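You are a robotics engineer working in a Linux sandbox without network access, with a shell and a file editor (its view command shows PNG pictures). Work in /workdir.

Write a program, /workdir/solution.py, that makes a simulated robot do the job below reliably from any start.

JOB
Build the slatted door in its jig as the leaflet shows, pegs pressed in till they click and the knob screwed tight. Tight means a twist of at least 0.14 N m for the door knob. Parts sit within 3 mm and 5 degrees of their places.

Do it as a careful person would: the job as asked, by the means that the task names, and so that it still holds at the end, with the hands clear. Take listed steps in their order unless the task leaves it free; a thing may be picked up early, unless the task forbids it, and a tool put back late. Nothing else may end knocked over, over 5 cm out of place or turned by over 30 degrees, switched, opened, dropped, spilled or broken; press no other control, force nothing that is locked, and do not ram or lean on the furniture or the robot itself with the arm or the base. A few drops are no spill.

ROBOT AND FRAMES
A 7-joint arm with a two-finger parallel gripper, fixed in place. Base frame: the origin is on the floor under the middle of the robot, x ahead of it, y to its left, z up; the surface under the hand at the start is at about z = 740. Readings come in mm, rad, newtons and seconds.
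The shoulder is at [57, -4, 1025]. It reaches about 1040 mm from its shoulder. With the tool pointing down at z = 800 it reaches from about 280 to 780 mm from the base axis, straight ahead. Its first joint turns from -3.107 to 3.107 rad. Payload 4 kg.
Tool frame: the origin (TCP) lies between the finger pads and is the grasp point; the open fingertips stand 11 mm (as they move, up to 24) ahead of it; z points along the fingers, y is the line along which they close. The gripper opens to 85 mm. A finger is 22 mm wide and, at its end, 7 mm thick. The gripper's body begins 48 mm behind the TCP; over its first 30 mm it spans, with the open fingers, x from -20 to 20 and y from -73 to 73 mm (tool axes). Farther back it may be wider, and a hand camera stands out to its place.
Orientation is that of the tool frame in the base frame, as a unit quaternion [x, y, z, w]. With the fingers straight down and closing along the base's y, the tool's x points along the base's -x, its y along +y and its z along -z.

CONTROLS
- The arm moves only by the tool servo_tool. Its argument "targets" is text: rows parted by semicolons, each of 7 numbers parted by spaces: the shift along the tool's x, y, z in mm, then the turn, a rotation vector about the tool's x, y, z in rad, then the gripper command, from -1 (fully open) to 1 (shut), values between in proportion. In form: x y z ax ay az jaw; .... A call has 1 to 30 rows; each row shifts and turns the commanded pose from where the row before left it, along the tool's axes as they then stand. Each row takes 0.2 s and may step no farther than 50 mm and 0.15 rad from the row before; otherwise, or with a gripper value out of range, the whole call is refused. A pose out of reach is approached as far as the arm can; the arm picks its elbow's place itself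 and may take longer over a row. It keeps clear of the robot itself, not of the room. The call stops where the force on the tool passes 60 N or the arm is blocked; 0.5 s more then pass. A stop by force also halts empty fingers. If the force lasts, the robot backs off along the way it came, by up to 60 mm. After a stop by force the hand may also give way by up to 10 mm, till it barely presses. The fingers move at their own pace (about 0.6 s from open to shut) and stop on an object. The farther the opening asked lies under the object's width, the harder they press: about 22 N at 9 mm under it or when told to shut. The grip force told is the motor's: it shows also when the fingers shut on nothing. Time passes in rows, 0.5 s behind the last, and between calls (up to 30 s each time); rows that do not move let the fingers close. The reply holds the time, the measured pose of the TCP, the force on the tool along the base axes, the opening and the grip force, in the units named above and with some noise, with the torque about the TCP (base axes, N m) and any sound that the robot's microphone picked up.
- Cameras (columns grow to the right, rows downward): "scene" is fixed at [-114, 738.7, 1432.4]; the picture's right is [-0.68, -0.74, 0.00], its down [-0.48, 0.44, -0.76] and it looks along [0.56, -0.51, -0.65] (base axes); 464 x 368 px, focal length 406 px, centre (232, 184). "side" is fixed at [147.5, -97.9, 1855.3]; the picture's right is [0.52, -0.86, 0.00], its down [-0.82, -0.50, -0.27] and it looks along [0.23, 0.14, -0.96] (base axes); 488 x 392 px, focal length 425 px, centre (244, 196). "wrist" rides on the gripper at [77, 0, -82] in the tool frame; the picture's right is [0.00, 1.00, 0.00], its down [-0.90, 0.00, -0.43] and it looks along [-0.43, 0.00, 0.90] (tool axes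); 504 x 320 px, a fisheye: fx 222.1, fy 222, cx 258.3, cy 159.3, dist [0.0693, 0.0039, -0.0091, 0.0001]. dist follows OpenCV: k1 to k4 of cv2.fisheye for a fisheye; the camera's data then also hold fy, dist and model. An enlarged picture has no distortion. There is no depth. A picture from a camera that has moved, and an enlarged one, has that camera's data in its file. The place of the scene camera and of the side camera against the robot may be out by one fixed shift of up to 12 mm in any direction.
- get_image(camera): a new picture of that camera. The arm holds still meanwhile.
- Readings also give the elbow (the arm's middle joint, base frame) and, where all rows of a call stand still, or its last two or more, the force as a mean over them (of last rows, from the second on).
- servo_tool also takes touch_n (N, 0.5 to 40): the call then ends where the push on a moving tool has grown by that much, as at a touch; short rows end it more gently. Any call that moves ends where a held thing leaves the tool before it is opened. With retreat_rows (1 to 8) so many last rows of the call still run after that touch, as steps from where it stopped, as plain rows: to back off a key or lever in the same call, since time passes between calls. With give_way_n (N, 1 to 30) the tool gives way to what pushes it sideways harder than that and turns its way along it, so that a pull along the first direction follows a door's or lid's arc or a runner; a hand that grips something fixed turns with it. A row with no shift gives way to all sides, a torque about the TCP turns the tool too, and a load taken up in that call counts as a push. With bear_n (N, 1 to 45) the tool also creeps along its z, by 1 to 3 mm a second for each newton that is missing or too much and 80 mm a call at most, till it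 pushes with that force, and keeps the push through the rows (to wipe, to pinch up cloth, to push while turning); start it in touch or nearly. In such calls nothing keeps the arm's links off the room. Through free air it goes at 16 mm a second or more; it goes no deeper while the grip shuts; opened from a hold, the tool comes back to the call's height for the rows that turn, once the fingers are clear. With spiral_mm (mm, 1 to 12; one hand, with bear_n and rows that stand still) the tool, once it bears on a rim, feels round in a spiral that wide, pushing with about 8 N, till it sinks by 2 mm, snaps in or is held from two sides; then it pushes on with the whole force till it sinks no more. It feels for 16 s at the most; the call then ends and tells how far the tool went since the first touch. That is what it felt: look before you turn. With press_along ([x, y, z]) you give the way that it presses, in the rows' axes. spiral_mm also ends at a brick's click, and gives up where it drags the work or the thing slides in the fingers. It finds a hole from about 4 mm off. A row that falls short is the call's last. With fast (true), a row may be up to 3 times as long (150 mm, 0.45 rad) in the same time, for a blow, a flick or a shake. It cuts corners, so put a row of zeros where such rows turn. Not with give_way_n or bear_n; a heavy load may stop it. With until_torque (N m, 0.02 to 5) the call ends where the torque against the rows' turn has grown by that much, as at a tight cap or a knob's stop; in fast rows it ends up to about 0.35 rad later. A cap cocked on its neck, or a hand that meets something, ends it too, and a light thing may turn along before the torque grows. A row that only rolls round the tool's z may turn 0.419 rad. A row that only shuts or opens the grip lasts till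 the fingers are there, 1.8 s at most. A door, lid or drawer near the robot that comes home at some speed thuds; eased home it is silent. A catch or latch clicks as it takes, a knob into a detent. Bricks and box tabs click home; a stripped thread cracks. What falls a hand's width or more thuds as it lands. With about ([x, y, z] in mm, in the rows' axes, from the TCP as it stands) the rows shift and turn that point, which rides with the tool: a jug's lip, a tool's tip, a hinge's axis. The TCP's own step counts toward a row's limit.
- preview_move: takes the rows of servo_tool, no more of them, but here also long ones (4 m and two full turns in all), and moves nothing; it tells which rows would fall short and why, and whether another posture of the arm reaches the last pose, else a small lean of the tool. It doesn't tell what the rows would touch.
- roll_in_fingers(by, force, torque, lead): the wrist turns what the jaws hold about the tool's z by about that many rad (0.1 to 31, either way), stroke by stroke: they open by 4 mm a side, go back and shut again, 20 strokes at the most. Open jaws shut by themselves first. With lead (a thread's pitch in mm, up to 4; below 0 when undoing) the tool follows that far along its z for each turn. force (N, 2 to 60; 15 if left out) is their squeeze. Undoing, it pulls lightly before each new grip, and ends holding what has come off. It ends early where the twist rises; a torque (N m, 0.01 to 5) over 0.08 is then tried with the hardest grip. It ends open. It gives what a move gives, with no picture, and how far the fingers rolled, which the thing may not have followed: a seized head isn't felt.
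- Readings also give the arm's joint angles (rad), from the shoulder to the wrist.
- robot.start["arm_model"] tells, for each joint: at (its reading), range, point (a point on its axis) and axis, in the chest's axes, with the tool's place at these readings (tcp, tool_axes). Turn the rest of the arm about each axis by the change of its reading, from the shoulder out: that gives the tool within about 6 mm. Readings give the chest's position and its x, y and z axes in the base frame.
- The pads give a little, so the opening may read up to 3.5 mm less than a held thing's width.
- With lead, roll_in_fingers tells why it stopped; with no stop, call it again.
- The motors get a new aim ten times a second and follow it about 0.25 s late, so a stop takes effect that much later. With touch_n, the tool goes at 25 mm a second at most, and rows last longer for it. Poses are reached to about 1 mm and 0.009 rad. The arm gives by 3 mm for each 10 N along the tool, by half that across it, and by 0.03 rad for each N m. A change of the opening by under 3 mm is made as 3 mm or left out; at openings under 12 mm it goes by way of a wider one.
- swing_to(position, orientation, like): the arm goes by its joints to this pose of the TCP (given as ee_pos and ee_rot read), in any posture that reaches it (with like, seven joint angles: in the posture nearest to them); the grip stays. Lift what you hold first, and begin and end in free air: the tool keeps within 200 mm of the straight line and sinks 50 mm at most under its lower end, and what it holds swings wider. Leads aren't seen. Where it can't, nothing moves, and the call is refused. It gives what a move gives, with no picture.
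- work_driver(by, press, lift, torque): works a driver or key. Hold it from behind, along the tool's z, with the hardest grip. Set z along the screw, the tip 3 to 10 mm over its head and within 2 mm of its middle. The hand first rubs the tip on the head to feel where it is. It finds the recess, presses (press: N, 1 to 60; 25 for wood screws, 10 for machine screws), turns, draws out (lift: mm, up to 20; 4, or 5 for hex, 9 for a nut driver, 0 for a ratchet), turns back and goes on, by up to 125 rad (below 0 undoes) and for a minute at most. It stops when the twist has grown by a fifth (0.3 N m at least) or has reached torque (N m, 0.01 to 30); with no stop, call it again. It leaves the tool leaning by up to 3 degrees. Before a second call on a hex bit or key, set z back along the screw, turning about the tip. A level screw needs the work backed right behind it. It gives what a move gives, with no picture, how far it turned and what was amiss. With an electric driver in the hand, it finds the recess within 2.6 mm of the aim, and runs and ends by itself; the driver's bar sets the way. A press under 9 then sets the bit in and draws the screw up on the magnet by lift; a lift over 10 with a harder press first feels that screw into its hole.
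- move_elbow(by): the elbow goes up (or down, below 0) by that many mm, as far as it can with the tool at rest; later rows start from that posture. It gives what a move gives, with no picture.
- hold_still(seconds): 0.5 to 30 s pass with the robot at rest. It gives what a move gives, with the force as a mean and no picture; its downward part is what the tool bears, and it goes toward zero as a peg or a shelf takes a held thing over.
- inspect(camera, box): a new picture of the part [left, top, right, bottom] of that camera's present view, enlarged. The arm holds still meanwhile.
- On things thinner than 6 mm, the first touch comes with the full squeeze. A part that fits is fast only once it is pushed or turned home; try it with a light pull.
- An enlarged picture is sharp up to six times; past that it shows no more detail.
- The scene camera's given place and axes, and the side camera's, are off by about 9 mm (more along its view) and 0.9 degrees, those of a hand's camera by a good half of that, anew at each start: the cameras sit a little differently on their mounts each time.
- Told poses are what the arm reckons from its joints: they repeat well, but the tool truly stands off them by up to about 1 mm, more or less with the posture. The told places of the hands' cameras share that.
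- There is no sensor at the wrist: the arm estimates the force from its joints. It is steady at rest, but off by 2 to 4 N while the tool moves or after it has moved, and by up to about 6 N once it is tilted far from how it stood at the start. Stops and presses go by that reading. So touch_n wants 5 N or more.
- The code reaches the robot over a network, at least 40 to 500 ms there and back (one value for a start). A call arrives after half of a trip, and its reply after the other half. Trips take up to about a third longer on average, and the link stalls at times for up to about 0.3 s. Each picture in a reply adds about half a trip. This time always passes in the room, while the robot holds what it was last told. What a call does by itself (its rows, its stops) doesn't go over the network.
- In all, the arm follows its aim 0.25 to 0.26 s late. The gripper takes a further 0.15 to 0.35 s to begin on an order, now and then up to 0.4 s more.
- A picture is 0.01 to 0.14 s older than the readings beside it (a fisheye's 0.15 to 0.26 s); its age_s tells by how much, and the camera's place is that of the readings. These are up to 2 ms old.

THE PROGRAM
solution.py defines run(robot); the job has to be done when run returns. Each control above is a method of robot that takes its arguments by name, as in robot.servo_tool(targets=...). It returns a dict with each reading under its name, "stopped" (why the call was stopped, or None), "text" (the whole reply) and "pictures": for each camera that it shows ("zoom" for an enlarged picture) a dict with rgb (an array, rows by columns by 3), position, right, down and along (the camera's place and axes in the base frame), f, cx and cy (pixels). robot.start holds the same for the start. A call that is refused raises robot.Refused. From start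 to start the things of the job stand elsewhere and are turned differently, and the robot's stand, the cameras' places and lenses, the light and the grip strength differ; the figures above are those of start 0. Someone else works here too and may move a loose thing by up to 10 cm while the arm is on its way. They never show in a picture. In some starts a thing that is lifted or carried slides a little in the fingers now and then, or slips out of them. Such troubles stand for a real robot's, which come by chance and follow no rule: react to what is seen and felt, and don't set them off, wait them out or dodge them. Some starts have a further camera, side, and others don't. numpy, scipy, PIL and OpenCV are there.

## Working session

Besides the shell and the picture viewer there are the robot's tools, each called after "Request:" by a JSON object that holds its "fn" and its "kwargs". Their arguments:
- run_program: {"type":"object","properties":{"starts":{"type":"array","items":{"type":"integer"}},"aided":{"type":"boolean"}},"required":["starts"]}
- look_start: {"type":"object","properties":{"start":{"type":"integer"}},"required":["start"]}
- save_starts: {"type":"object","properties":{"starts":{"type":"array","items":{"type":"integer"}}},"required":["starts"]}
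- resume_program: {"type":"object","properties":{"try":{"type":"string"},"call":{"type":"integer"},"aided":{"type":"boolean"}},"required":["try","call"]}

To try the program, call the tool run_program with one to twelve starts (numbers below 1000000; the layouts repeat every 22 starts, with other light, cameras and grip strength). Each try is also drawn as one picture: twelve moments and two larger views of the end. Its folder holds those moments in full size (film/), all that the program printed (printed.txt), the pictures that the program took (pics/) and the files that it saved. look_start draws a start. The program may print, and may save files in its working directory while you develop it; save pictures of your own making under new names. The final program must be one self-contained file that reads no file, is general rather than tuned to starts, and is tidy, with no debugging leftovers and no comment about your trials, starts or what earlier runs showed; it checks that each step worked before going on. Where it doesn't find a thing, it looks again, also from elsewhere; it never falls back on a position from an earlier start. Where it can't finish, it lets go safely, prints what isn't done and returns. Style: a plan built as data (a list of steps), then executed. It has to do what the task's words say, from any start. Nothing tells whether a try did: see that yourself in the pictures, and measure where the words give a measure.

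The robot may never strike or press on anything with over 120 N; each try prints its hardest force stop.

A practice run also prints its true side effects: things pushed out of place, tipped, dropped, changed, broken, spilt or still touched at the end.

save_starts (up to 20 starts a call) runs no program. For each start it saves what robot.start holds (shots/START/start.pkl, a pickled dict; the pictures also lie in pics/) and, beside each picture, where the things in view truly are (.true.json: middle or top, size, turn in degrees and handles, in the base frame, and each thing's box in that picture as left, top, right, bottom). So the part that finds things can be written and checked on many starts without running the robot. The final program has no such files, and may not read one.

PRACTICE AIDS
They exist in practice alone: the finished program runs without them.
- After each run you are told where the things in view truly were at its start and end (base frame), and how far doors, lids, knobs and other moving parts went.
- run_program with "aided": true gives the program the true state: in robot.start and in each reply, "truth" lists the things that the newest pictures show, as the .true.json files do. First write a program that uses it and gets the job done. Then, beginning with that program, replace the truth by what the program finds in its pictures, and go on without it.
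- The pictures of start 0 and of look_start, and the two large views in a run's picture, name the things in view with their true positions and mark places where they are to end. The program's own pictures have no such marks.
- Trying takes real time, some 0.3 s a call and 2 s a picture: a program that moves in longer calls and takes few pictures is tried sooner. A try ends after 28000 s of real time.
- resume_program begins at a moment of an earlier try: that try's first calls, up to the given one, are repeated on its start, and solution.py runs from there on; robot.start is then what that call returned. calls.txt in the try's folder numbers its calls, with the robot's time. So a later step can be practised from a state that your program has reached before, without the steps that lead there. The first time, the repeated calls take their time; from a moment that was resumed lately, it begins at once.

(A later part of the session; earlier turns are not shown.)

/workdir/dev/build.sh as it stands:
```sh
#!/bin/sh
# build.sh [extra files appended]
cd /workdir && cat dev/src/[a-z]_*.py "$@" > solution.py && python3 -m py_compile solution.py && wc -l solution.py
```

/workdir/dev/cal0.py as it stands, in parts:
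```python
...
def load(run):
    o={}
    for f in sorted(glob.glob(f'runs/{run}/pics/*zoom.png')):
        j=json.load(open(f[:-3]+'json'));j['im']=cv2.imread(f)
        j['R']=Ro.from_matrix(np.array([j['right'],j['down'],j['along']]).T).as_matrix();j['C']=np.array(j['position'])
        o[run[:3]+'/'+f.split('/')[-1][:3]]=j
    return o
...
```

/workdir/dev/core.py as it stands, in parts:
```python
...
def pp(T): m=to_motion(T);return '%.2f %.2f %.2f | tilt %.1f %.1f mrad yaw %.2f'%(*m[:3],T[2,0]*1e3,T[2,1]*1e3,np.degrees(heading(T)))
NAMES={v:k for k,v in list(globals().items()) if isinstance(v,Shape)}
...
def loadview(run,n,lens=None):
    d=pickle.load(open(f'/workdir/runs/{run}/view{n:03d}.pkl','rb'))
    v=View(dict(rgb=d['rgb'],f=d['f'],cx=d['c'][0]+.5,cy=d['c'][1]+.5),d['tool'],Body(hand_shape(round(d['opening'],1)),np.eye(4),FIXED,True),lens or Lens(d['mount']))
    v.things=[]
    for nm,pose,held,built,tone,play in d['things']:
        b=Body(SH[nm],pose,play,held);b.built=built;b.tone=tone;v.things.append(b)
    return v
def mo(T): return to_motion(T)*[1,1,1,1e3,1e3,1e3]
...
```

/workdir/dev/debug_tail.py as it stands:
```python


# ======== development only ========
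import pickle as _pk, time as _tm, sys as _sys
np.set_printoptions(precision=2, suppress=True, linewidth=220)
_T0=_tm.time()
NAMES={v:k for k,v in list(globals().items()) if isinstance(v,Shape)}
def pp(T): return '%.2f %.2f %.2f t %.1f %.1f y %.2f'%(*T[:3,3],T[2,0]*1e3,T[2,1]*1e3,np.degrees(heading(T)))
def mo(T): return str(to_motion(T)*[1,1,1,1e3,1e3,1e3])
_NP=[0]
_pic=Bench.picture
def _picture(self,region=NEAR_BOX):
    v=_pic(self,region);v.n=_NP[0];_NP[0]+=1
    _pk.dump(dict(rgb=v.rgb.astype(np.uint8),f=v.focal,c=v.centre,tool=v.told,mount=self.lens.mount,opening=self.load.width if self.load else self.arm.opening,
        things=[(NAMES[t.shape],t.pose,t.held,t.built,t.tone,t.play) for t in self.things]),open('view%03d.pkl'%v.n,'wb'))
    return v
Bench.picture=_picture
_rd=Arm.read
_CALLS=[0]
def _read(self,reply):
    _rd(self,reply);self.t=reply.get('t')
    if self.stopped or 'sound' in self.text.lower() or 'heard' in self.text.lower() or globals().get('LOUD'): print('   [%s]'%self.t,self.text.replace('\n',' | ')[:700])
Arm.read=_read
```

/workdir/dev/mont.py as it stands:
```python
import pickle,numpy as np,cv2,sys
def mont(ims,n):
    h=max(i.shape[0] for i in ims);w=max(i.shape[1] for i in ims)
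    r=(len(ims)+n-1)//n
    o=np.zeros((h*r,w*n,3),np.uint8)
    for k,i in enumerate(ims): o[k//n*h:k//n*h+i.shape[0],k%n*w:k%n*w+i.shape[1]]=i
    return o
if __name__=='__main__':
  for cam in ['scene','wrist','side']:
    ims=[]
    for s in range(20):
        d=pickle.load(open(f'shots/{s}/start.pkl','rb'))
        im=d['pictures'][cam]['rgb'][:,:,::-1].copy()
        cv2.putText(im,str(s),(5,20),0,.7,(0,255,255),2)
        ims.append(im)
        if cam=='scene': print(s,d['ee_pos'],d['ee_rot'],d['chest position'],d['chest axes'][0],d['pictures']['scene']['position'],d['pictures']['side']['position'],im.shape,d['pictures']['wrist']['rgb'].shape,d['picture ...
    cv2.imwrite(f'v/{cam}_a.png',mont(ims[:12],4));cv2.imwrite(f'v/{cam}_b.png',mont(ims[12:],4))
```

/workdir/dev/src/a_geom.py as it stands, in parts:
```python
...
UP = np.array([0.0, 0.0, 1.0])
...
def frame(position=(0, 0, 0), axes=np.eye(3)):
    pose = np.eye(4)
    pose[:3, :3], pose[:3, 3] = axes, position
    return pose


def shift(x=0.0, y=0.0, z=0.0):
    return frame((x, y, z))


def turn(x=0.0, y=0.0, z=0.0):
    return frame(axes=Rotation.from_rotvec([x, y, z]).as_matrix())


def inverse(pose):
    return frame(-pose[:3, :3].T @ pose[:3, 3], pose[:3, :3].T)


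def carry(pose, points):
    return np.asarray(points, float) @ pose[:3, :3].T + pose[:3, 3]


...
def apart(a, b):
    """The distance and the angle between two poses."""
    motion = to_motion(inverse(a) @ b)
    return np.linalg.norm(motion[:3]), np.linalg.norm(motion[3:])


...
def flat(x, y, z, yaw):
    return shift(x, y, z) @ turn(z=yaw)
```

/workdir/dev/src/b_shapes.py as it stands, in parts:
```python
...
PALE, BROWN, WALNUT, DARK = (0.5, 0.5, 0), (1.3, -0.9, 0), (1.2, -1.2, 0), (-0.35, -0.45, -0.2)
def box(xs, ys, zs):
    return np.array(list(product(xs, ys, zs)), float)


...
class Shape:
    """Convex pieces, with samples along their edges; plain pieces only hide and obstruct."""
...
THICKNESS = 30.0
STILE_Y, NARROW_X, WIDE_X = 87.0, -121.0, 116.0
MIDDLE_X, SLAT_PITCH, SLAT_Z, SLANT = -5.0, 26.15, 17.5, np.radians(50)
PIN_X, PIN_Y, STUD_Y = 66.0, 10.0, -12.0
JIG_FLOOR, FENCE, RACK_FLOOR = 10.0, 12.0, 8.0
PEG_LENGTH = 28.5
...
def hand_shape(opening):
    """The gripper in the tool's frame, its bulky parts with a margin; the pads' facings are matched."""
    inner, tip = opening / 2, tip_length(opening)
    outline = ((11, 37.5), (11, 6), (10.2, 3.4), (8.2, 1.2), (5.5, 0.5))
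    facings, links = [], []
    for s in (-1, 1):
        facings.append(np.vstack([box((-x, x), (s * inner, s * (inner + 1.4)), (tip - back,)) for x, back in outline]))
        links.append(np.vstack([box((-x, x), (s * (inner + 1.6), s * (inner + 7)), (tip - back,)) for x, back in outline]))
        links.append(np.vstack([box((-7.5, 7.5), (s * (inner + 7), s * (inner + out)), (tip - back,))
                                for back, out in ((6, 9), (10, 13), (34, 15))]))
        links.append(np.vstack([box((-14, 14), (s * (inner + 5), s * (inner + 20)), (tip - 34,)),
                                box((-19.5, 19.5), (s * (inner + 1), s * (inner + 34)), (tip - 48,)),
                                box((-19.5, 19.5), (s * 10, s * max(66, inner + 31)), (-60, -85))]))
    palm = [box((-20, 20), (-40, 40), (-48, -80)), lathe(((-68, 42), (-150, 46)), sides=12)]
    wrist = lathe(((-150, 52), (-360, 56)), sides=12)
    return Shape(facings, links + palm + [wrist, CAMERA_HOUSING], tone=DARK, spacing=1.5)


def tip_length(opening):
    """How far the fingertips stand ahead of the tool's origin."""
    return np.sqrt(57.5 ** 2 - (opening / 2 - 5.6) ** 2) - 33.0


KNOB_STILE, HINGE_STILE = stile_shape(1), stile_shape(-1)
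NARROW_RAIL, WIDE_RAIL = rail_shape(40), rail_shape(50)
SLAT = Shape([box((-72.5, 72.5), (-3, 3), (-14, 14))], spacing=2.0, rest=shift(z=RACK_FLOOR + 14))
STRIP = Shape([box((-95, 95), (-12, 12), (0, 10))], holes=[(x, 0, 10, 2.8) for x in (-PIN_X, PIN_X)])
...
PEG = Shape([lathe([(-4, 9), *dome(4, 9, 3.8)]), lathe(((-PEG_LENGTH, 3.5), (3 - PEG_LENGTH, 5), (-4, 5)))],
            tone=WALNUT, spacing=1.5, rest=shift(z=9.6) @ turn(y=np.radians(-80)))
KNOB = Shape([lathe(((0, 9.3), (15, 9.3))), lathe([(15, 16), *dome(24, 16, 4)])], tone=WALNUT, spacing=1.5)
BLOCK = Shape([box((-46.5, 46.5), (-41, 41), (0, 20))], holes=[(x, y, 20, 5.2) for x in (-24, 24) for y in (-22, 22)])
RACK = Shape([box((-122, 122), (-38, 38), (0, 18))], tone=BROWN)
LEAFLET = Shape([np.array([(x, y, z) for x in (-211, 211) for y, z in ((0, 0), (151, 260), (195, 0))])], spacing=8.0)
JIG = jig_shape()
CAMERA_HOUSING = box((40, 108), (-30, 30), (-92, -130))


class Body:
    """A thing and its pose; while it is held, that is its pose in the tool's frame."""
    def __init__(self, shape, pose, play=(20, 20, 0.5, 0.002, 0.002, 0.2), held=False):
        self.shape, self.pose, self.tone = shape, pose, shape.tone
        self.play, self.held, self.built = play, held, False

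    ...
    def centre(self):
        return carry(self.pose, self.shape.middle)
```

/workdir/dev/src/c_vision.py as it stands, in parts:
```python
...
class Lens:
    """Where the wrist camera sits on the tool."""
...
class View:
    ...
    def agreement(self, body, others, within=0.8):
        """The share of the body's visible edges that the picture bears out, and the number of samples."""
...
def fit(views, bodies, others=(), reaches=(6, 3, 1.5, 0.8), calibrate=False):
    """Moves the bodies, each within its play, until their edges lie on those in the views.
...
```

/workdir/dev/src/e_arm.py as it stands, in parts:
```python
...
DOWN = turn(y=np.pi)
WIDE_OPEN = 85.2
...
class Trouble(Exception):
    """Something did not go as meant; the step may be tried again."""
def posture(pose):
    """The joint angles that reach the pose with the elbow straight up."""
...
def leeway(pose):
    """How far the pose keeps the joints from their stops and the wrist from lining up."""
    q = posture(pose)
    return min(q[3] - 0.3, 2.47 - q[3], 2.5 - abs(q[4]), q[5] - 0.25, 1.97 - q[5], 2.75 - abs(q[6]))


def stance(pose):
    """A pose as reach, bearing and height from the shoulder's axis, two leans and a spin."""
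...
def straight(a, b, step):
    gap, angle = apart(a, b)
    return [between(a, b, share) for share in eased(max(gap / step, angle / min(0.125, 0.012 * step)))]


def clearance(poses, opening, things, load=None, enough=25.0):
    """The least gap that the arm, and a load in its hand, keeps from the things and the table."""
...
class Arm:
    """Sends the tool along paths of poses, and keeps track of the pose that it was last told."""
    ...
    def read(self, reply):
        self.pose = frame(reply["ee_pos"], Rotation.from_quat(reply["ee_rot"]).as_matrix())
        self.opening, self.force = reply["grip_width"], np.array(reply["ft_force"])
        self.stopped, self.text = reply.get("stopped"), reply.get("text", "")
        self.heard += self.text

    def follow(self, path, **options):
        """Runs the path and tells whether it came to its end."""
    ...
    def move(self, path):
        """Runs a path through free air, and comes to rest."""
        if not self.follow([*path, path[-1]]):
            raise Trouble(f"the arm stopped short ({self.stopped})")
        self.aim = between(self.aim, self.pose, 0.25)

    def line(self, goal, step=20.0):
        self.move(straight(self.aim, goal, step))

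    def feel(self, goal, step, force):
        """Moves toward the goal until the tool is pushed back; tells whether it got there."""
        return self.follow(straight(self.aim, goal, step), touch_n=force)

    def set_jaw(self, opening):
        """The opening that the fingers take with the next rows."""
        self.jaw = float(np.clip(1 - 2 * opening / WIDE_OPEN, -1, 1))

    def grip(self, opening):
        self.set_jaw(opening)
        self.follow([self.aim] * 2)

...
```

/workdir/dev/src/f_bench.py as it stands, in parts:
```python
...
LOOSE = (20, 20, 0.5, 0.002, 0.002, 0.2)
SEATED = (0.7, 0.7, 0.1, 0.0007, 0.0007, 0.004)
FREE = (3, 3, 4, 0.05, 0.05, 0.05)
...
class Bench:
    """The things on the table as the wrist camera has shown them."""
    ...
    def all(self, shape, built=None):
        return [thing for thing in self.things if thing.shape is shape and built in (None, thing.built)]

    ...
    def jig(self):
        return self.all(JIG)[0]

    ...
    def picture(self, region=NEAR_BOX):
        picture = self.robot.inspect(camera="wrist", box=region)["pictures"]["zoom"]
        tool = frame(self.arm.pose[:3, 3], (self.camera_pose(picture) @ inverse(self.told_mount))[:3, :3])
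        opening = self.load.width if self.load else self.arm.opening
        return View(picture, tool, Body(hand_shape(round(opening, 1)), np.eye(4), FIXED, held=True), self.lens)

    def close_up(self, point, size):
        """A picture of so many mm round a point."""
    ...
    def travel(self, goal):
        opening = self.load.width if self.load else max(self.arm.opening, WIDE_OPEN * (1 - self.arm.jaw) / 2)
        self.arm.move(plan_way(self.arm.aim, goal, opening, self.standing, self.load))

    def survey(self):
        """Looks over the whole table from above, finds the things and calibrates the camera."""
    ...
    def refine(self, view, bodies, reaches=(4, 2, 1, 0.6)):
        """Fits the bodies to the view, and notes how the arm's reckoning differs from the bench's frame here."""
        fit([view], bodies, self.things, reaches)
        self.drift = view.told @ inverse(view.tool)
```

View /workdir/v/m.png

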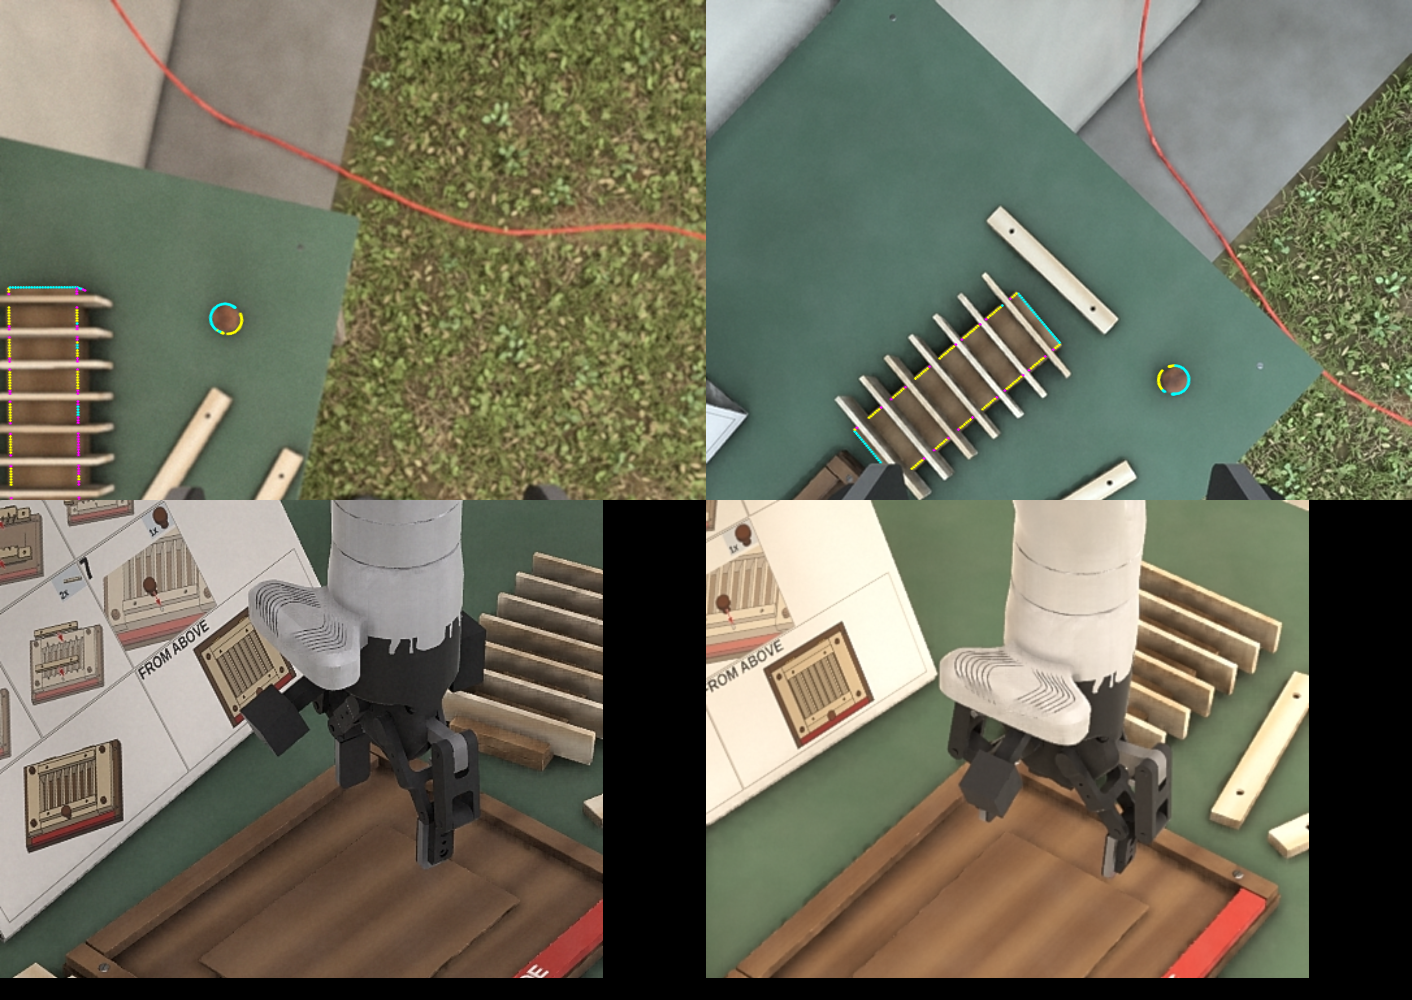

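```bash
cd /workdir && python3 - <<'E'
p='dev/src/b_shapes.py';s=open(p).read()
s=s.replace('''    return Shape(facings, links + palm + [wrist, CAMERA_HOUSING], tone=DARK, spacing=1.5)''','''    fittings = [carry(shift(83, 0, -94) @ turn(y=-0.44), box(*[(-19, 19)] * 3)), box((35, 80), (-14, 14), (-98, -138)),
                box((35, 84), (-52, 52), (-138, -188)), box((-62, -35), (-26, 26), (-112, -160))]
    return Shape(facings, links + palm + [wrist] + fittings, tone=DARK, spacing=1.5)''')
s=s.replace("CAMERA_HOUSING = box((40, 108), (-30, 30), (-92, -130))\n","")
s=s.replace("box((-122, 122), (-38, 38), (0, 18))","box((-122, 122), (-41, 41), (0, 18))")
s=s.replace("JIG_FLOOR, FENCE, RACK_FLOOR = 10.0, 12.0, 8.0","JIG_FLOOR, FENCE, RACK_FLOOR = 10.0, 11.2, 8.0")
s=s.replace("self.play, self.held, self.built = play, held, False","self.play, self.held, self.built, self.width = play, held, False, None")
open(p,'w').write(s)
E
cat > dev/src/g_job.py <<'E'
# ---------------------------------------------------------------- grips

# width: between the pads; low and bite: where their lowest corner goes, in the height over the part's foot, and
# how much of them touches; offsets: along the part; rise: the way in to the seat; shorts: where it may be let go.
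Handling = namedtuple("Handling", "width low bite offsets rise shorts")
HANDLING = {
    KNOB_STILE: Handling(44, 15, 15, (-2, -20, 18), 32, (0,)),
    HINGE_STILE: Handling(44, 15, 15, (-2, -20, 18), 32, (0,)),
    NARROW_RAIL: Handling(40, 15, 15, (0, -22, 22), 48, (0,)),
    WIDE_RAIL: Handling(50, 15, 15, (0, -22, 22), 48, (0,)),
    PEG: Handling(18, 1.8, 12, (0,), 42, (8, 11, 14)),
    SLAT: Handling(6, 17, 11, (0, -15, 15), 54, (2, 6, 10, 14, 18, 21)),
    STRIP: Handling(24, 2, 8, (0, -22, 22, -40, 40), 28, (0,)),
    KNOB: Handling(32, 15, 9, (0,), 28, (0,)),
}
Choice = namedtuple("Choice", "merit tool spare seat short")


def pinch(point, yaw, lean, width, bite):
    """The tool's pose that has the pads' lowest corner at the point's level and their touching part over it."""
    axes = (turn(z=yaw) @ turn(y=lean) @ DOWN)[:3, :3]
    pad = box(np.linspace(-11, 11, 12), (0,), tip_length(width) - np.arange(36)) @ axes.T
    lowest = pad[:, 2].min()
    touching = pad[pad[:, 2] < lowest + bite].mean(0)
    return frame(point - np.r_[touching[:2], lowest], axes)


def grips(body):
    """Tool poses that take the body from where it lies, each with a cost."""
    how = HANDLING[body.shape]
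    along = body.pose[:3, 2 if body.shape is PEG else 0]
    yaws = np.arctan2(along[1], along[0]) + np.arange(0, 2 * np.pi, np.pi / (6 if body.shape is KNOB else 1))
    level = carry(body.pose, body.shape.corners)[:, 2].min() + how.low
    for yaw, offset, lean in product(yaws, how.offsets, np.arange(-6, 7) * 0.16):
        point = np.r_[(body.pose[:3, 3] + offset * along)[:2], level]
        tool = pinch(point, yaw, lean, how.width, how.bite)
        if body.shape is PEG:
            cost = 4 * abs(np.arccos(-tool[:3, 2] @ along) - 0.65)
        else:
            cost = 4 * abs(lean) + abs(offset) / 25
        yield tool, cost


def raised(pose, by):
    return shift(z=by) @ pose


def backed(seat, by):
    return seat @ shift(z=by)


# ---------------------------------------------------------------- the job

LOOK_HEIGHT = 55.0
RELEASE = 4.0


class Builder:
    """Carries out the steps of the plan."""

    def __init__(self, robot):
        self.robot, self.arm = robot, Arm(robot)
        self.bench = Bench(robot, self.arm)

    # -- where the parts belong; each seat's z is the way by which its part comes in

    def built(self, shape):
        return self.bench.all(shape, built=True)[0]

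    def across(self, x, y, z):
        """The pose midway between a point of the knob stile and its mirror in the hinge stile, x toward the latter."""
        near, far = carry(self.built(KNOB_STILE).pose, (x, y, z)), carry(self.built(HINGE_STILE).pose, (x, -y, z))
        return flat(*(near + far) / 2, np.arctan2(*(far - near)[1::-1]))

    def stile_seats(self, side):
        return [self.bench.jig.pose @ shift(y=side * (STILE_Y + 0.3))]

    def rail_seats(self, x):
        return [self.across(x, 0, 0) @ turn(z=yaw) for yaw in (0, np.pi)]

    def peg_seats(self, rail, side):
        holes = carry(self.built(rail).pose, [(x, 0, THICKNESS + 4) for x in (-STILE_Y, STILE_Y)])
        hole = max(holes, key=lambda point: side * point @ self.bench.jig.pose[:3, 1])
        return [flat(*hole, yaw) for yaw in np.arange(12) * np.pi / 6]

    def slat_seats(self, k):
        seat = self.across(MIDDLE_X + k * SLAT_PITCH, 14, SLAT_Z) @ turn(x=np.pi / 2 - SLANT)
        return [seat, seat @ turn(z=np.pi)]

    def strip_seats(self, stile, side):
        return [self.built(stile).pose @ flat(MIDDLE_X, -side * PIN_Y, THICKNESS, yaw) for yaw in (0, np.pi)]

    def knob_seats(self):
        return [self.built(KNOB_STILE).pose @ flat(MIDDLE_X, STUD_Y, THICKNESS, yaw) for yaw in np.arange(12) * np.pi / 6]

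    # -- taking a part

    def choose(self, body, seats, near=None):
        """The best grip on the body with which it can also be put on one of the seats, or None."""
        how, things = HANDLING[body.shape], self.bench.standing
        others = [thing for thing in things if thing is not body]
        picks = []
        for tool, cost in grips(body):
            way = [raised(tool, height) for height in (0, 10, 25, LOOK_HEIGHT)]
            ease = min(leeway(way[0]), leeway(way[-1]))
            if ease > 0:
                gap, spare = max((min(clearance(way, how.width + 2 * spare, others, enough=5), spare,
                                      5 * clearance(way[:1], how.width + 2 * spare, [body], enough=5)), spare) for spare in (4, 7))
                if gap > 0.7:
                    loyal = 2 * (near is not None and apart(near, tool)[0] < 12 and apart(near, tool)[1] < 0.12)
                    picks.append((min(gap, 3) + spare / 10 + 5 * min(ease, 0.3) - cost + loyal, tool, spare))
        best = None
        for merit, tool, spare in sorted(picks, key=lambda pick: -pick[0]):
            if best and merit + 4.5 <= best.merit:
                break
            hold = inverse(body.pose) @ tool
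            for index, seat in enumerate(seats):
                placing = self.placing(body, hold, seat, others)
                if placing and (best is None or merit + placing[0] > best.merit):
                    best = Choice(merit + placing[0], tool, spare, index, placing[1])
        return best

    def placing(self, body, hold, seat, others):
        """The merit (4.5 at most) of putting the body on the seat with the tool at hold in its frame, and where to let go."""
        how = HANDLING[body.shape]
        ease = min(leeway(backed(seat, by) @ hold) for by in (how.shorts[0], how.rise))
        if ease <= 0 or (body.shape is KNOB and hold[2, 2] > -0.999):
            return None
        for number, short in enumerate(how.shorts):
            way = [backed(seat, by) @ hold for by in (short, short + 8, how.rise)]
            gap = min(clearance(way, how.width + 2 * RELEASE, others, enough=4), clearance(way[:1], how.width, others, enough=4))
            if gap > 1.0:
                return min(gap, 3) / 2 + 7.5 * min(ease, 0.4) - 0.3 * number, short
        return None

    def spot(self, body):
        """Looks at a loose part from near; tells whether it lies about where it was."""
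        bench = self.bench
        view = bench.close_up(body.centre, 2 * body.shape.radius + 70)
        trial = Body(body.shape, body.pose, LOOSE)
        others = [thing for thing in bench.things if thing is not body]
        fit([view], [trial], others, (5, 2.5, 1.2, 0.7))
        share, count = view.agreement(trial, others)
        log("spot", NAMES[body.shape], view.n, "%.2f/%d" % (share, count), mo(inverse(body.pose) @ trial.pose))
        if share < 0.6:
            return False
        body.pose, bench.drift = trial.pose, view.told @ inverse(view.tool)
        return True

    def take(self, shape, seats):
        """Picks up a part of that shape so that it can go on one of the seats; returns the choice made."""
        bench, arm, how = self.bench, self.arm, HANDLING[shape]
        options = [(self.choose(body, seats), body) for body in sorted(bench.all(shape, built=False), key=lambda b: np.hypot(*b.centre[:2]))[:4 if shape is PEG else 1]]
        options = [option for option in options if option[0]]
        if not options:
            raise Trouble("no grip")
        choice, body = max(options, key=lambda option: option[0].merit)
        arm.set_jaw(max(60, how.width + 20))
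        for _ in range(3):
            hover = raised(choice.tool, LOOK_HEIGHT)
            bench.travel(hover)
            if not self.spot(body):
                raise Trouble("the part is not where it was")
            choice = self.choose(body, seats, choice.tool)
            if choice is None:
                raise Trouble("no grip")
            gap, angle = apart(raised(choice.tool, LOOK_HEIGHT), hover)
            if gap < 20 and angle < 0.2:
                break
        log("choice", "%.1f" % choice.merit, choice[2:], "stance", stance(choice.tool), "q", posture(choice.tool))
        tool = bench.drift @ choice.tool
        arm.set_jaw(how.width + 2 * choice.spare)
        arm.move(straight(arm.aim, raised(tool, how.bite + 12), 14) + [raised(tool, how.bite + 12)] * 2)
        if not arm.feel(tool, 5, 10):
            raise Trouble("the fingers met something")
        arm.grip(0)
        log("gripped", arm.opening, "err", mo(inverse(tool) @ arm.pose), arm.force)
        if abs(arm.opening + 1.2 - how.width) > 3:
            raise Trouble("the fingers did not close on the part")
        body.pose, body.held, body.width = inverse(choice.tool) @ body.pose, True, how.width
        bench.load = body
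        arm.line(raised(arm.aim, LOOK_HEIGHT), 12)
        return choice

    # -- putting it in

    def door_parts(self):
        parts = [thing for thing in self.bench.things if thing.built and thing.shape in (KNOB_STILE, HINGE_STILE, NARROW_RAIL, WIDE_RAIL)]
        return parts + [self.bench.jig] * (len(parts) < 4)

    def bring(self, seats, choice):
        """Carries the part to its seat and measures both there; returns the seat as the arm reckons it."""
        bench, body = self.bench, self.bench.load
        how = HANDLING[body.shape]
        bench.travel(backed(seats()[choice.seat], how.rise) @ inverse(body.pose))
        view = bench.picture()
        before = [p.pose for p in self.door_parts()]
        bench.refine(view, self.door_parts())
        log("door", view.n, "drift", mo(inverse(view.tool) @ view.told), *["%s %.2f/%d %s" % (NAMES[p.shape][:4], *view.agreement(p, bench.things), mo(inverse(b) @ p.pose)[1:18]) for p, b in zip(self.door_parts(), before)])
        if body.shape.tone == WALNUT:
            body.tone = DARK
            view = bench.close_up(carry(self.arm.pose, body.centre), 70)
        before = body.pose
        body.play = (1.0, 0.4, 0.7, 0.004, 0.01, 0.004)
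        fit([view], [body], bench.things, (3, 1.5, 0.8))
        log("held", view.n, "%.2f/%d" % view.agreement(body, bench.things), carry(body.pose, (0, 0, 0)) - before[:3, 3], mo(body.pose @ inverse(before))[-20:])
        return bench.drift @ seats()[choice.seat]

    def let_go(self, seat, by):
        """Opens the fingers and draws them back along the seat's way; the part is taken to stay where it is."""
        bench, arm, body = self.bench, self.arm, self.bench.load
        arm.grip(body.width + 2 * RELEASE)
        body.pose, body.held, bench.load = inverse(bench.drift) @ arm.pose @ body.pose, False, None
        arm.line(frame(by * seat[:3, 2]) @ arm.aim, 12)

    def short_of(self, seat):
        """How far the held part is from its seat, along its way in."""
        return (inverse(seat) @ self.arm.pose @ self.bench.load.pose)[2, 3]

    def check(self, body, seat):
        """Measures a part that was let go; returns how far its corners lie off the seat."""
        bench = self.bench
        self.arm.grip(WIDE_OPEN if body.shape is not SLAT else 40)
        view = bench.picture()
        bench.refine(view, self.door_parts())
        body.play = FREE
        fit([view], [body, *self.door_parts()], bench.things, (4, 2, 1, 0.6))
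        log("check", view.n, "%.2f/%d" % view.agreement(body, bench.things), mo(inverse(seat()) @ body.pose))
        body.built, body.play = True, SEATED

    def press(self, point, way, force, yaws=None):
        """Presses with the shut fingertips on a point, against the way; returns how far short of it they stopped."""
        bench, arm = self.bench, self.arm
        options = []
        for yaw, lean in product(np.arange(8) * np.pi / 4, (0,)):
            tool = frame(point + tip_length(0) * UP, (turn(z=yaw) @ DOWN)[:3, :3])
            high = [raised(tool, by) for by in (3, 15, 40)]
            options.append((min(leeway(tool), 0.5) + min(clearance(high, 0, [t for t in bench.standing if t.shape is not PEG]), 10) / 10 - 0.2 * apart(tool, arm.aim)[1], tool))
        tool = max(options, key=lambda option: option[0])[1]
        arm.set_jaw(0)
        bench.travel(raised(tool, 35))
        view = bench.picture()
        bench.refine(view, self.door_parts())
        tool = bench.drift @ tool
        arm.feel(raised(tool, -0.3 * force - 2), 2.0, force)
        log("press", view.n, arm.force, (arm.pose - tool)[:3, 3], arm.stopped, arm.text[-200:])
        arm.line(raised(tool, 35), 12)

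    def lay(self, shape, seats):
        choice = self.take(shape, seats())
        seat, arm, body = self.bring(seats, choice), self.arm, self.bench.load
        hold = inverse(body.pose)
        arm.line(backed(seat, 20) @ hold, 8)
        arm.feel(backed(seat, -4) @ hold, 2.0, 8)
        log("down", "%.2f" % self.short_of(seat), arm.force, mo(inverse(seat) @ arm.pose @ body.pose), arm.stopped)
        self.let_go(seat, 45)
        self.check(body, lambda: seats()[choice.seat])
        return body

    def lay_stile(self, shape, side):
        self.lay(shape, lambda: self.stile_seats(side))

    def lay_rail(self, shape, x):
        self.lay(shape, lambda: self.rail_seats(x))

    def lay_strip(self, stile, side):
        strip = self.lay(STRIP, lambda: self.strip_seats(stile, side))
        for x in (-PIN_X, PIN_X):
            self.press(carry(self.strip_seats(stile, side)[0], (x, 0, 10)), UP, 30)

    def drive_peg(self, rail, side):
        def seats():
            return self.peg_seats(rail, side)

        choice = self.take(PEG, seats())
        seat, arm, body = self.bring(seats, choice), self.arm, self.bench.load
        hold = inverse(body.pose)
        arm.line(backed(seat, 29) @ hold, 8)
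        arm.feel(backed(seat, choice.short) @ hold, 2.0, 8)
        log("down", "%.2f" % self.short_of(seat), arm.force, mo(inverse(seat) @ arm.pose @ body.pose), arm.stopped)
        self.let_go(seat, 35)
        self.press(carry(seats()[0], (0, 0, 7.8)), UP, 35)
        body.pose = seats()[0]
        self.check(body, lambda: seats()[0])

    def slide_slat(self, k):
        def seats():
            return self.slat_seats(k)

        choice = self.take(SLAT, seats())
        seat, arm, body = self.bring(seats, choice), self.arm, self.bench.load
        ramp = -np.sign(seat[2, 1])
        way = [seat @ shift(x, ramp * y, short - 14) @ turn(y=pitch) @ shift(z=14) @ inverse(body.pose) for short, x, y, pitch in
               ((42, -1.2, 0.5, 0.05), (33.5, -1.2, 0.5, 0.05), (31, 0.9, 0.5, 0.05), (24, 0.9, 0.5, 0.01), (21.5, 0, 0.2, 0), (choice.short, 0, 0, 0))]
        arm.line(way[0], 6)
        arm.follow([pose for a, b in zip(way, way[1:]) for pose in straight(a, b, 1.6)], touch_n=10)
        log("down", "%.2f" % self.short_of(seat), arm.force, mo(inverse(seat) @ arm.pose @ body.pose), arm.stopped)
        self.let_go(seat, 45)
        body.pose = seats()[choice.seat]
        self.check(body, lambda: seats()[choice.seat])

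    def screw_knob(self):
        choice = self.take(KNOB, self.knob_seats())
        seat, arm, body = self.bring(self.knob_seats, choice), self.arm, self.bench.load
        hold = inverse(body.pose)
        arm.line(backed(seat, 15) @ hold, 8)
        arm.feel(backed(seat, 2) @ hold, 1.5, 6)
        log("down", "%.2f" % self.short_of(seat), arm.force, mo(inverse(seat) @ arm.pose @ body.pose), arm.stopped)
        for _ in range(4):
            arm.read(self.robot.roll_in_fingers(by=31, lead=1, torque=0.25))
            log("roll", "%.2f" % self.short_of(seat), arm.text)
            if "twist" in arm.text:
                break
        arm.aim = arm.pose
        self.let_go(seat, 45)
        self.check(body, lambda: self.knob_seats()[choice.seat])


Step = namedtuple("Step", "name action details")
PLAN = [
    Step("the knob stile", Builder.lay_stile, (KNOB_STILE, -1)),
    Step("the hinge stile", Builder.lay_stile, (HINGE_STILE, 1)),
    Step("the narrow rail", Builder.lay_rail, (NARROW_RAIL, NARROW_X)),
    Step("the wide rail", Builder.lay_rail, (WIDE_RAIL, WIDE_X)),
    *[Step(f"peg {n}", Builder.drive_peg, corner) for n, corner in enumerate(product((NARROW_RAIL, WIDE_RAIL), (-1, 1)), 1)],
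    *[Step(f"slat {k + 4}", Builder.slide_slat, (k,)) for k in range(-3, 4)],
    Step("the hinge side's cover strip", Builder.lay_strip, (HINGE_STILE, 1)),
    Step("the knob side's cover strip", Builder.lay_strip, (KNOB_STILE, -1)),
    Step("the knob", Builder.screw_knob, ()),
]
E
cat >> dev/debug_tail.py <<'E'
def log(*a): print('  ',*a)
class _Count:
    def __init__(s,r): s._r=r;s.start=r.start;s.Refused=r.Refused;s.n=0
    def __getattr__(s,k):
        f=getattr(s._r,k)
        def g(**kw):
            s.n+=1;return f(**kw)
        return g
def _save(b,name):
    _pk.dump(dict(mount=b.bench.lens.mount,told=b.bench.told_mount,fish={k:v for k,v in b.bench.fisheye.items()},jaw=b.arm.jaw,aim=b.arm.aim,things=[(NAMES[t.shape],t.pose,t.held,t.built,t.tone,t.play) for t in b.bench.things]),open(name,'wb'))
def _restore(robot,path):
    d=_pk.load(open(path,'rb'));b=Builder.__new__(Builder);b.robot=robot;b.arm=Arm(robot);b.arm.jaw=d['jaw'];b.arm.aim=d['aim']
    n=Bench.__new__(Bench);n.robot=robot;n.arm=b.arm;n.load=None;n.fisheye=d['fish'];n.told_mount=d['told'];n.lens=Lens(d['mount']);n.drift=np.eye(4);n.things=[]
    for nm,pose,held,built,tone,play in d['things']:
        t=Body(globals()[nm],pose,play,held);t.built=built;t.tone=tone;n.things.append(t)
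    b.bench=n;return b
E
cat > dev/t_run.py <<'E'
FIRST,LAST,STATE=0,4,None
def run(robot):
    cv2.setNumThreads(1)
    robot=_Count(robot)
    if STATE: b=_restore(robot,STATE)
    else:
        b=Builder(robot);b.bench.survey();print('survey',len(b.bench.things),pp(b.bench.jig.pose))
    for i,step in list(enumerate(PLAN))[FIRST:LAST]:
        _save(b,'state%02d.pkl'%i)
        print('STEP',i,step.name,'call',robot.n,'t',b.arm.t,'real %.0f'%(_tm.time()-_T0))
        step.action(b,*step.details)
    _save(b,'state%02d.pkl'%LAST);print('END call',robot.n,'t',b.arm.t,'real %.0f'%(_tm.time()-_T0))
E
cat > dev/u8.py <<'E'
# offline: plan all grips on a saved layout
exec(open('/workdir/dev/core.py').read())
def offline(things):
    b=Builder.__new__(Builder);n=Bench.__new__(Bench);n.things=things;n.load=None;b.bench=n;return b
if __name__=='__main__':
  for run in sys.argv[1:]:
    B=loadview(run,8).things;b=offline(B);print(run)
    def do(shape,seats):
        t=time.time()
        for body in b.bench.all(shape,False):
            c=b.choose(body,seats)
            if c: break
        if c is None: print('  ',NAMES[shape],'NONE',stance(frame(body.centre,DOWN[:3,:3]))[:2]);body.pose=seats[0]
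        else:
            put=backed(seats[c.seat],c.short)@inverse(body.pose)@c.tool
            print('  ',NAMES[shape],'%.1f'%c.merit,c[2:],stance(c.tool),stance(put)[3:],'%.1fs'%(time.time()-t));body.pose=seats[c.seat]
        body.built=True
    do(KNOB_STILE,b.stile_seats(-1));do(HINGE_STILE,b.stile_seats(1));do(NARROW_RAIL,b.rail_seats(NARROW_X));do(WIDE_RAIL,b.rail_seats(WIDE_X))
    for r,s in product((NARROW_RAIL,WIDE_RAIL),(-1,1)): do(PEG,b.peg_seats(r,s))
    for k in range(-3,4): do(SLAT,b.slat_seats(k))
    do(STRIP,b.strip_seats(HINGE_STILE,1));do(STRIP,b.strip_seats(KNOB_STILE,-1));do(KNOB,b.knob_seats())
E
python3 dev/u8.py 009_start1 009_start16
```

```text
009_start1
   KNOB_STILE 6.5 (4, 0, 0) [388.86   0.24 776.94   0.     0.     2.87] [-0.    0.    5.06] 0.4s
   HINGE_STILE 9.4 (7, 0, 0) [400.94   0.52 776.87   0.     0.     2.63] [-0.    0.    1.79] 0.1s
   NARROW_RAIL 9.1 (7, 1, 0) [420.33   0.76 779.27   0.13   0.09   2.17] [0.01 0.16 3.1 ] 0.6s
   WIDE_RAIL 9.2 (7, 0, 0) [519.05   0.9  775.97   0.     0.     2.44] [ 0.   -0.    3.68] 0.4s
   PEG 9.2 (7, 0, 11) [701.24   0.55 766.7    0.77  -0.21   4.44] [0.03 0.6  3.09] 0.5s
   PEG 2.5 (4, 10, 8) [577.9    0.33 768.58   0.08   0.31   2.9 ] [0.93 0.54 5.24] 0.2s
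   PEG 3.5 (7, 6, 11) [585.02   0.39 766.39   0.     0.     2.83] [ 0.89 -1.08 -2.45] 0.2s
   PEG 8.1 (7, 2, 11) [419.13   0.33 767.96   0.64  -0.08   4.59] [-0.75  0.08  4.61] 0.2s
   SLAT 9.7 (7, 0, 2) [553.65  -0.67 789.31   0.    -0.     0.89] [0.69 0.08 0.11] 0.5s
   SLAT 9.7 (7, 0, 2) [609.23  -0.74 789.46   0.    -0.     0.96] [0.69 0.12 0.18] 0.2s
   SLAT 9.7 (7, 0, 2) [667.15  -0.8  789.48  -0.     0.     4.16] [0.68 0.17 0.24] 0.2s
   SLAT 9.7 (7, 0, 2) [580.83  -0.7  789.25   0.    -0.     0.92] [0.67 0.21 0.31] 0.2s
   SLAT 9.5 (7, 1, 2) [638.07  -0.77 789.37  -0.     0.     4.13] [0.65 0.25 0.37] 0.2s
   SLAT 7.8 (7, 1, 6) [726.6   -0.85 790.88   0.14  -0.08   4.21] [0.55 0.45 0.5 ] 0.2s
   SLAT NONE [697.2   -0.83]
   STRIP 9.4 (7, 0, 0) [499.15  -0.93 766.17   0.     0.     2.15] [0.   0.   1.79] 0.7s
   STRIP 7.3 (7, 1, 0) [419.14  -1.1  767.93   0.11   0.12   2.38] [0.15 0.06 1.97] 0.5s
   KNOB 7.8 (7, 6, 0) [637.13  -1.12 778.58  -0.    -0.     4.82] [-0.   -0.    5.59] 0.7s
009_start16
   KNOB_STILE 8.7 (7, 0, 0) [494.3    1.3  776.59   0.     0.     2.59] [ 0.   -0.    1.47] 0.2s
   HINGE_STILE 9.6 (7, 0, 0) [591.2    1.36 776.77   0.     0.     2.56] [0.  0.  1.5] 0.2s
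   NARROW_RAIL 9.7 (7, 1, 0) [571.31   1.57 777.65   0.     0.     2.47] [-0.    0.    2.83] 0.2s
   WIDE_RAIL 9.7 (7, 1, 0) [688.15   1.66 776.04  -0.    -0.     4.9 ] [-0.   0.   3.3] 0.2s
   PEG 4.3 (7, 0, 14) [665.75   1.16 767.78   0.14   0.08   2.13] [1.11 0.54 5.16] 0.5s
   PEG 9.2 (7, 5, 11) [827.05   1.17 766.8    0.53  -0.6    3.87] [-0.6   0.02  4.68] 0.1s
   PEG 8.3 (7, 3, 11) [853.     1.43 767.97   0.    -0.64   3.15] [-0.61  0.44  4.09] 0.1s
   PEG NONE [823.25   1.3 ]
   SLAT 9.7 (7, 0, 2) [601.91   0.51 789.76  -0.     0.     3.4 ] [ 0.68 -0.14 -0.2 ] 0.1s
   SLAT 9.7 (7, 0, 2) [611.74   0.46 789.64  -0.     0.     3.45] [ 0.69 -0.11  2.99] 0.1s
   SLAT 9.7 (7, 0, 2) [636.78   0.35 789.73  -0.     0.     3.56] [ 0.69 -0.07  3.04] 0.2s
   SLAT 9.7 (7, 0, 2) [623.54   0.41 789.74  -0.     0.     3.51] [ 0.7  -0.03 -0.05] 0.1s
   SLAT 9.5 (7, 1, 2) [668.21   0.26 789.73  -0.     0.     3.65] [0.7  0.01 3.15] 0.2s
   SLAT 9.4 (7, 0, 6) [685.92   0.21 789.79  -0.     0.     3.7 ] [0.7  0.04 0.06] 0.2s
   SLAT NONE [651.9   0.3]
   STRIP 9.4 (7, 1, 0) [522.35   0.25 765.84  -0.    -0.     5.42] [-0.  -0.   1.5] 0.5s
   STRIP 8.2 (7, 0, 0) [445.87   0.1  766.02  -0.    -0.     5.02] [ 0.   -0.    4.66] 0.6s
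   KNOB 9.3 (7, 0, 0) [552.18  -0.07 778.91   0.     0.     2.75] [0.   0.   0.94] 0.6s
```

```bash
cd /workdir && cat > dev/u9.py <<'E'
exec(open('/workdir/dev/u8.py').read().split("if __name__")[0])
B=[Body(JIG,flat(430,0,750,-np.pi/2))];b=offline(B)
for s,seat in ((KNOB_STILE,lambda:b.stile_seats(-1)),(HINGE_STILE,lambda:b.stile_seats(1)),(NARROW_RAIL,lambda:b.rail_seats(NARROW_X)),(WIDE_RAIL,lambda:b.rail_seats(WIDE_X))):
    B.append(Body(s,seat()[0]));B[-1].built=True
for k in (2,3):
  seat=b.slat_seats(k)[0]
  for bite in (11,9,7,6):
    hold=pinch(np.array([0,0,14-bite]),0,0,6,bite)
    print(k,bite,[(s,round(clearance([backed(seat,s)@hold],6,B),1),round(clearance([backed(seat,s)@hold],13,B),1)) for s in range(0,30,3)])
E
python3 dev/u9.py | sed 's/np.float64//g'; sed -i 's/^FIRST,LAST,STATE=.*/FIRST,LAST,STATE=0,6,None/' dev/t_run.py; dev/build.sh dev/debug_tail.py dev/t_run.py
```

```text
2 11 [(0, (1.2), (-0.9)), (3, (3.4), (1.1)), (6, (5.7), (3.3)), (9, (6.2), (3.5)), (12, (7.4), (4.8)), (15, (6.7), (4.4)), (18, (6.7), (4.1)), (21, (6.9), (4.3)), (24, (7.1), (4.5)), (27, (7.8), (5.6))]
2 9 [(0, (2.6), (0.3)), (3, (4.9), (2.6)), (6, (6.7), (4.2)), (9, (6.8), (4.5)), (12, (6.1), (3.6)), (15, (7.4), (4.7)), (18, (7.3), (4.9)), (21, (7.5), (5.1)), (24, (7.1), (4.8)), (27, (9.1), (6.8))]
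2 7 [(0, (4.1), (1.8)), (3, (5.9), (3.6)), (6, (6.1), (3.8)), (9, (6.8), (4.1)), (12, (7.4), (5.2)), (15, (6.5), (4.2)), (18, (6.7), (4.4)), (21, (6.9), (4.4)), (24, (8.4), (6.0)), (27, (10.4), (8.1))]
2 6 [(0, (4.9), (2.6)), (3, (6.7), (4.2)), (6, (6.8), (4.5)), (9, (6.1), (3.6)), (12, (7.4), (4.7)), (15, (7.3), (4.9)), (18, (7.5), (5.1)), (21, (7.1), (4.8)), (24, (9.1), (6.8)), (27, (11.0), (8.7))]
3 11 [(0, (-7.0), (-7.1)), (3, (-7.1), (-7.0)), (6, (-7.3), (-7.2)), (9, (-6.1), (-7.3)), (12, (-4.1), (-6.4)), (15, (-2.1), (-4.8)), (18, (-2.5), (-4.7)), (21, (-0.2), (-2.4)), (24, (2.1), (-0.2)), (27, (4.4), (2.1))]
3 9 [(0, (-6.5), (-6.2)), (3, (-6.5), (-6.5)), (6, (-6.8), (-6.5)), (9, (-4.8), (-7.1)), (12, (-2.8), (-5.1)), (15, (-3.2), (-5.5)), (18, (-0.9), (-3.2)), (21, (1.4), (-0.9)), (24, (3.7), (1.4)), (27, (6.0), (3.7))]
3 7 [(0, (-7.1), (-7.2)), (3, (-7.5), (-7.1)), (6, (-5.5), (-7.5)), (9, (-3.4), (-5.6)), (12, (-2.8), (-5.4)), (15, (-1.7), (-4.0)), (18, (0.6), (-1.7)), (21, (2.9), (0.6)), (24, (5.2), (2.9)), (27, (7.5), (5.2))]
3 6 [(0, (-6.5), (-6.5)), (3, (-6.8), (-6.5)), (6, (-4.8), (-7.1)), (9, (-2.8), (-5.1)), (12, (-3.2), (-5.5)), (15, (-0.9), (-3.2)), (18, (1.4), (-0.9)), (21, (3.7), (1.4)), (24, (6.0), (3.7)), (27, (8.3), (6.0))]
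1201 solution.py
```

Request:
{"fn": "run_program", "kwargs": {"starts": [0,1]}}

```text
start 0: the program crashed; ended at 25 s after 14 calls; force stops 0; side effects: none; picture: runs/010_start0/film.png
truly, at the start (base frame, mm): knob stile middle [430.0, 265.0, 761.0], turned -3.0 degrees; hinge stile middle [410.0, 340.0, 760.0], turned -2.0 degrees; narrow door rail middle [359.0, 413.0, 755.0], turned -91.0 degrees; wide door rail middle [374.0, 535.0, 755.0], turned -118.0 degrees; door slat middle [630.0, -135.0, 762.0], turned -92.0 degrees; door slat middle [630.0, -170.0, 762.0], turned -92.0 degrees; door slat middle [631.0, -205.0, 762.0], turned -89.0 degrees; door slat middle [632.0, -240.0, 762.0], turned -89.0 degrees; door slat middle [632.0, -275.0, 762.0], turned -89.0 degrees; door slat middle [633.0, -310.0, 762.0], turned -89.0 degrees; door slat middle [633.0, -345.0, 762.0], turned -90.0 degrees; cover strip middle [335.0, -232.0, 745.0], turned -86.0 degrees; cover strip middle [407.0, -256.0, 745.0], turned -84.0 degrees; walnut peg middle [706.0, 504.0, 747.0], turned 60.0 degrees; walnut peg middle [683.0, 550.0, 747.0], turned -8.0 degrees; walnut peg middle [648.0, 373.0, 747.0], turned -135.0 degrees
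truly, at the end (base frame, mm): knob stile middle [430.0, 265.0, 761.0], turned -3.0 degrees; hinge stile middle [410.0, 340.0, 760.0], turned -2.0 degrees; narrow door rail middle [359.0, 413.0, 755.0], turned -91.0 degrees; wide door rail middle [374.0, 535.0, 755.0], turned -118.0 degrees; door slat middle [630.0, -135.0, 762.0], turned -92.0 degrees; door slat middle [630.0, -170.0, 762.0], turned -92.0 degrees; door slat middle [631.0, -205.0, 762.0], turned -89.0 degrees; door slat middle [632.0, -240.0, 762.0], turned -89.0 degrees; door slat middle [632.0, -275.0, 762.0], turned -89.0 degrees; door slat middle [633.0, -310.0, 762.0], turned -89.0 degrees; door slat middle [633.0, -345.0, 762.0], turned -90.0 degrees; cover strip middle [335.0, -232.0, 745.0], turned -86.0 degrees; cover strip middle [407.0, -256.0, 745.0], turned -84.0 degrees; walnut peg middle [706.0, 504.0, 747.0], turned 60.0 degrees; walnut peg middle [683.0, 550.0, 747.0], turned -8.0 degrees; walnut peg middle [648.0, 373.0, 747.0], turned -135.0 degrees
Traceback (most recent call last):
  File "solution.py", line 1196, in run
    b=Builder(robot);b.bench.survey();print('survey',len(b.bench.things),pp(b.bench.jig.pose))
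                     ~~~~~~~~~~~~~~^^
  File "solution.py", line 785, in survey
    raise Trouble("the jig is not to be seen")
<run_path>.Trouble: the jig is not to be seen

start 1: the program crashed; ended at 26 s after 14 calls; force stops 0; side effects: none; picture: runs/010_start1/film.png
truly, at the start (base frame, mm): knob stile middle [437.0, 93.0, 760.0], turned 178.0 degrees; hinge stile middle [411.0, 203.0, 760.0], turned 0.0 degrees; narrow door rail middle [362.0, 292.0, 755.0], turned -102.0 degrees; wide door rail middle [381.0, 409.0, 755.0], turned -79.0 degrees; door slat middle [497.0, -341.0, 762.0], turned -141.0 degrees; door slat middle [505.0, -375.0, 762.0], turned -141.0 degrees; door slat middle [512.0, -409.0, 762.0], turned -138.0 degrees; door slat middle [520.0, -444.0, 762.0], turned -138.0 degrees; door slat middle [528.0, -478.0, 762.0], turned -138.0 degrees; door slat middle [536.0, -512.0, 762.0], turned -138.0 degrees; door slat middle [543.0, -546.0, 762.0], turned -140.0 degrees; cover strip middle [360.0, -400.0, 745.0], turned -110.0 degrees; cover strip middle [260.0, -349.0, 745.0], turned 73.0 degrees; walnut peg middle [594.0, 186.0, 747.0], turned 136.0 degrees; walnut peg middle [593.0, 221.0, 747.0], turned 135.0 degrees; walnut peg middle [652.0, 389.0, 747.0], turned 157.0 degrees
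truly, at the end (base frame, mm): knob stile middle [437.0, 93.0, 760.0], turned 178.0 degrees; hinge stile middle [411.0, 203.0, 760.0], turned 0.0 degrees; narrow door rail middle [362.0, 292.0, 755.0], turned -102.0 degrees; wide door rail middle [381.0, 409.0, 755.0], turned -79.0 degrees; door slat middle [497.0, -341.0, 762.0], turned -141.0 degrees; door slat middle [505.0, -375.0, 762.0], turned -141.0 degrees; door slat middle [512.0, -409.0, 762.0], turned -138.0 degrees; door slat middle [520.0, -444.0, 762.0], turned -138.0 degrees; door slat middle [528.0, -478.0, 762.0], turned -138.0 degrees; door slat middle [536.0, -512.0, 762.0], turned -138.0 degrees; door slat middle [543.0, -546.0, 762.0], turned -140.0 degrees; cover strip middle [360.0, -400.0, 745.0], turned -110.0 degrees; cover strip middle [260.0, -349.0, 745.0], turned 73.0 degrees; walnut peg middle [594.0, 186.0, 747.0], turned 136.0 degrees; walnut peg middle [593.0, 221.0, 747.0], turned 135.0 degrees; walnut peg middle [652.0, 389.0, 747.0], turned 157.0 degrees
Traceback (most recent call last):
  File "solution.py", line 1196, in run
    b=Builder(robot);b.bench.survey();print('survey',len(b.bench.things),pp(b.bench.jig.pose))
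                     ~~~~~~~~~~~~~~^^
  File "solution.py", line 785, in survey
    raise Trouble("the jig is not to be seen")
<run_path>.Trouble: the jig is not to be seen
```

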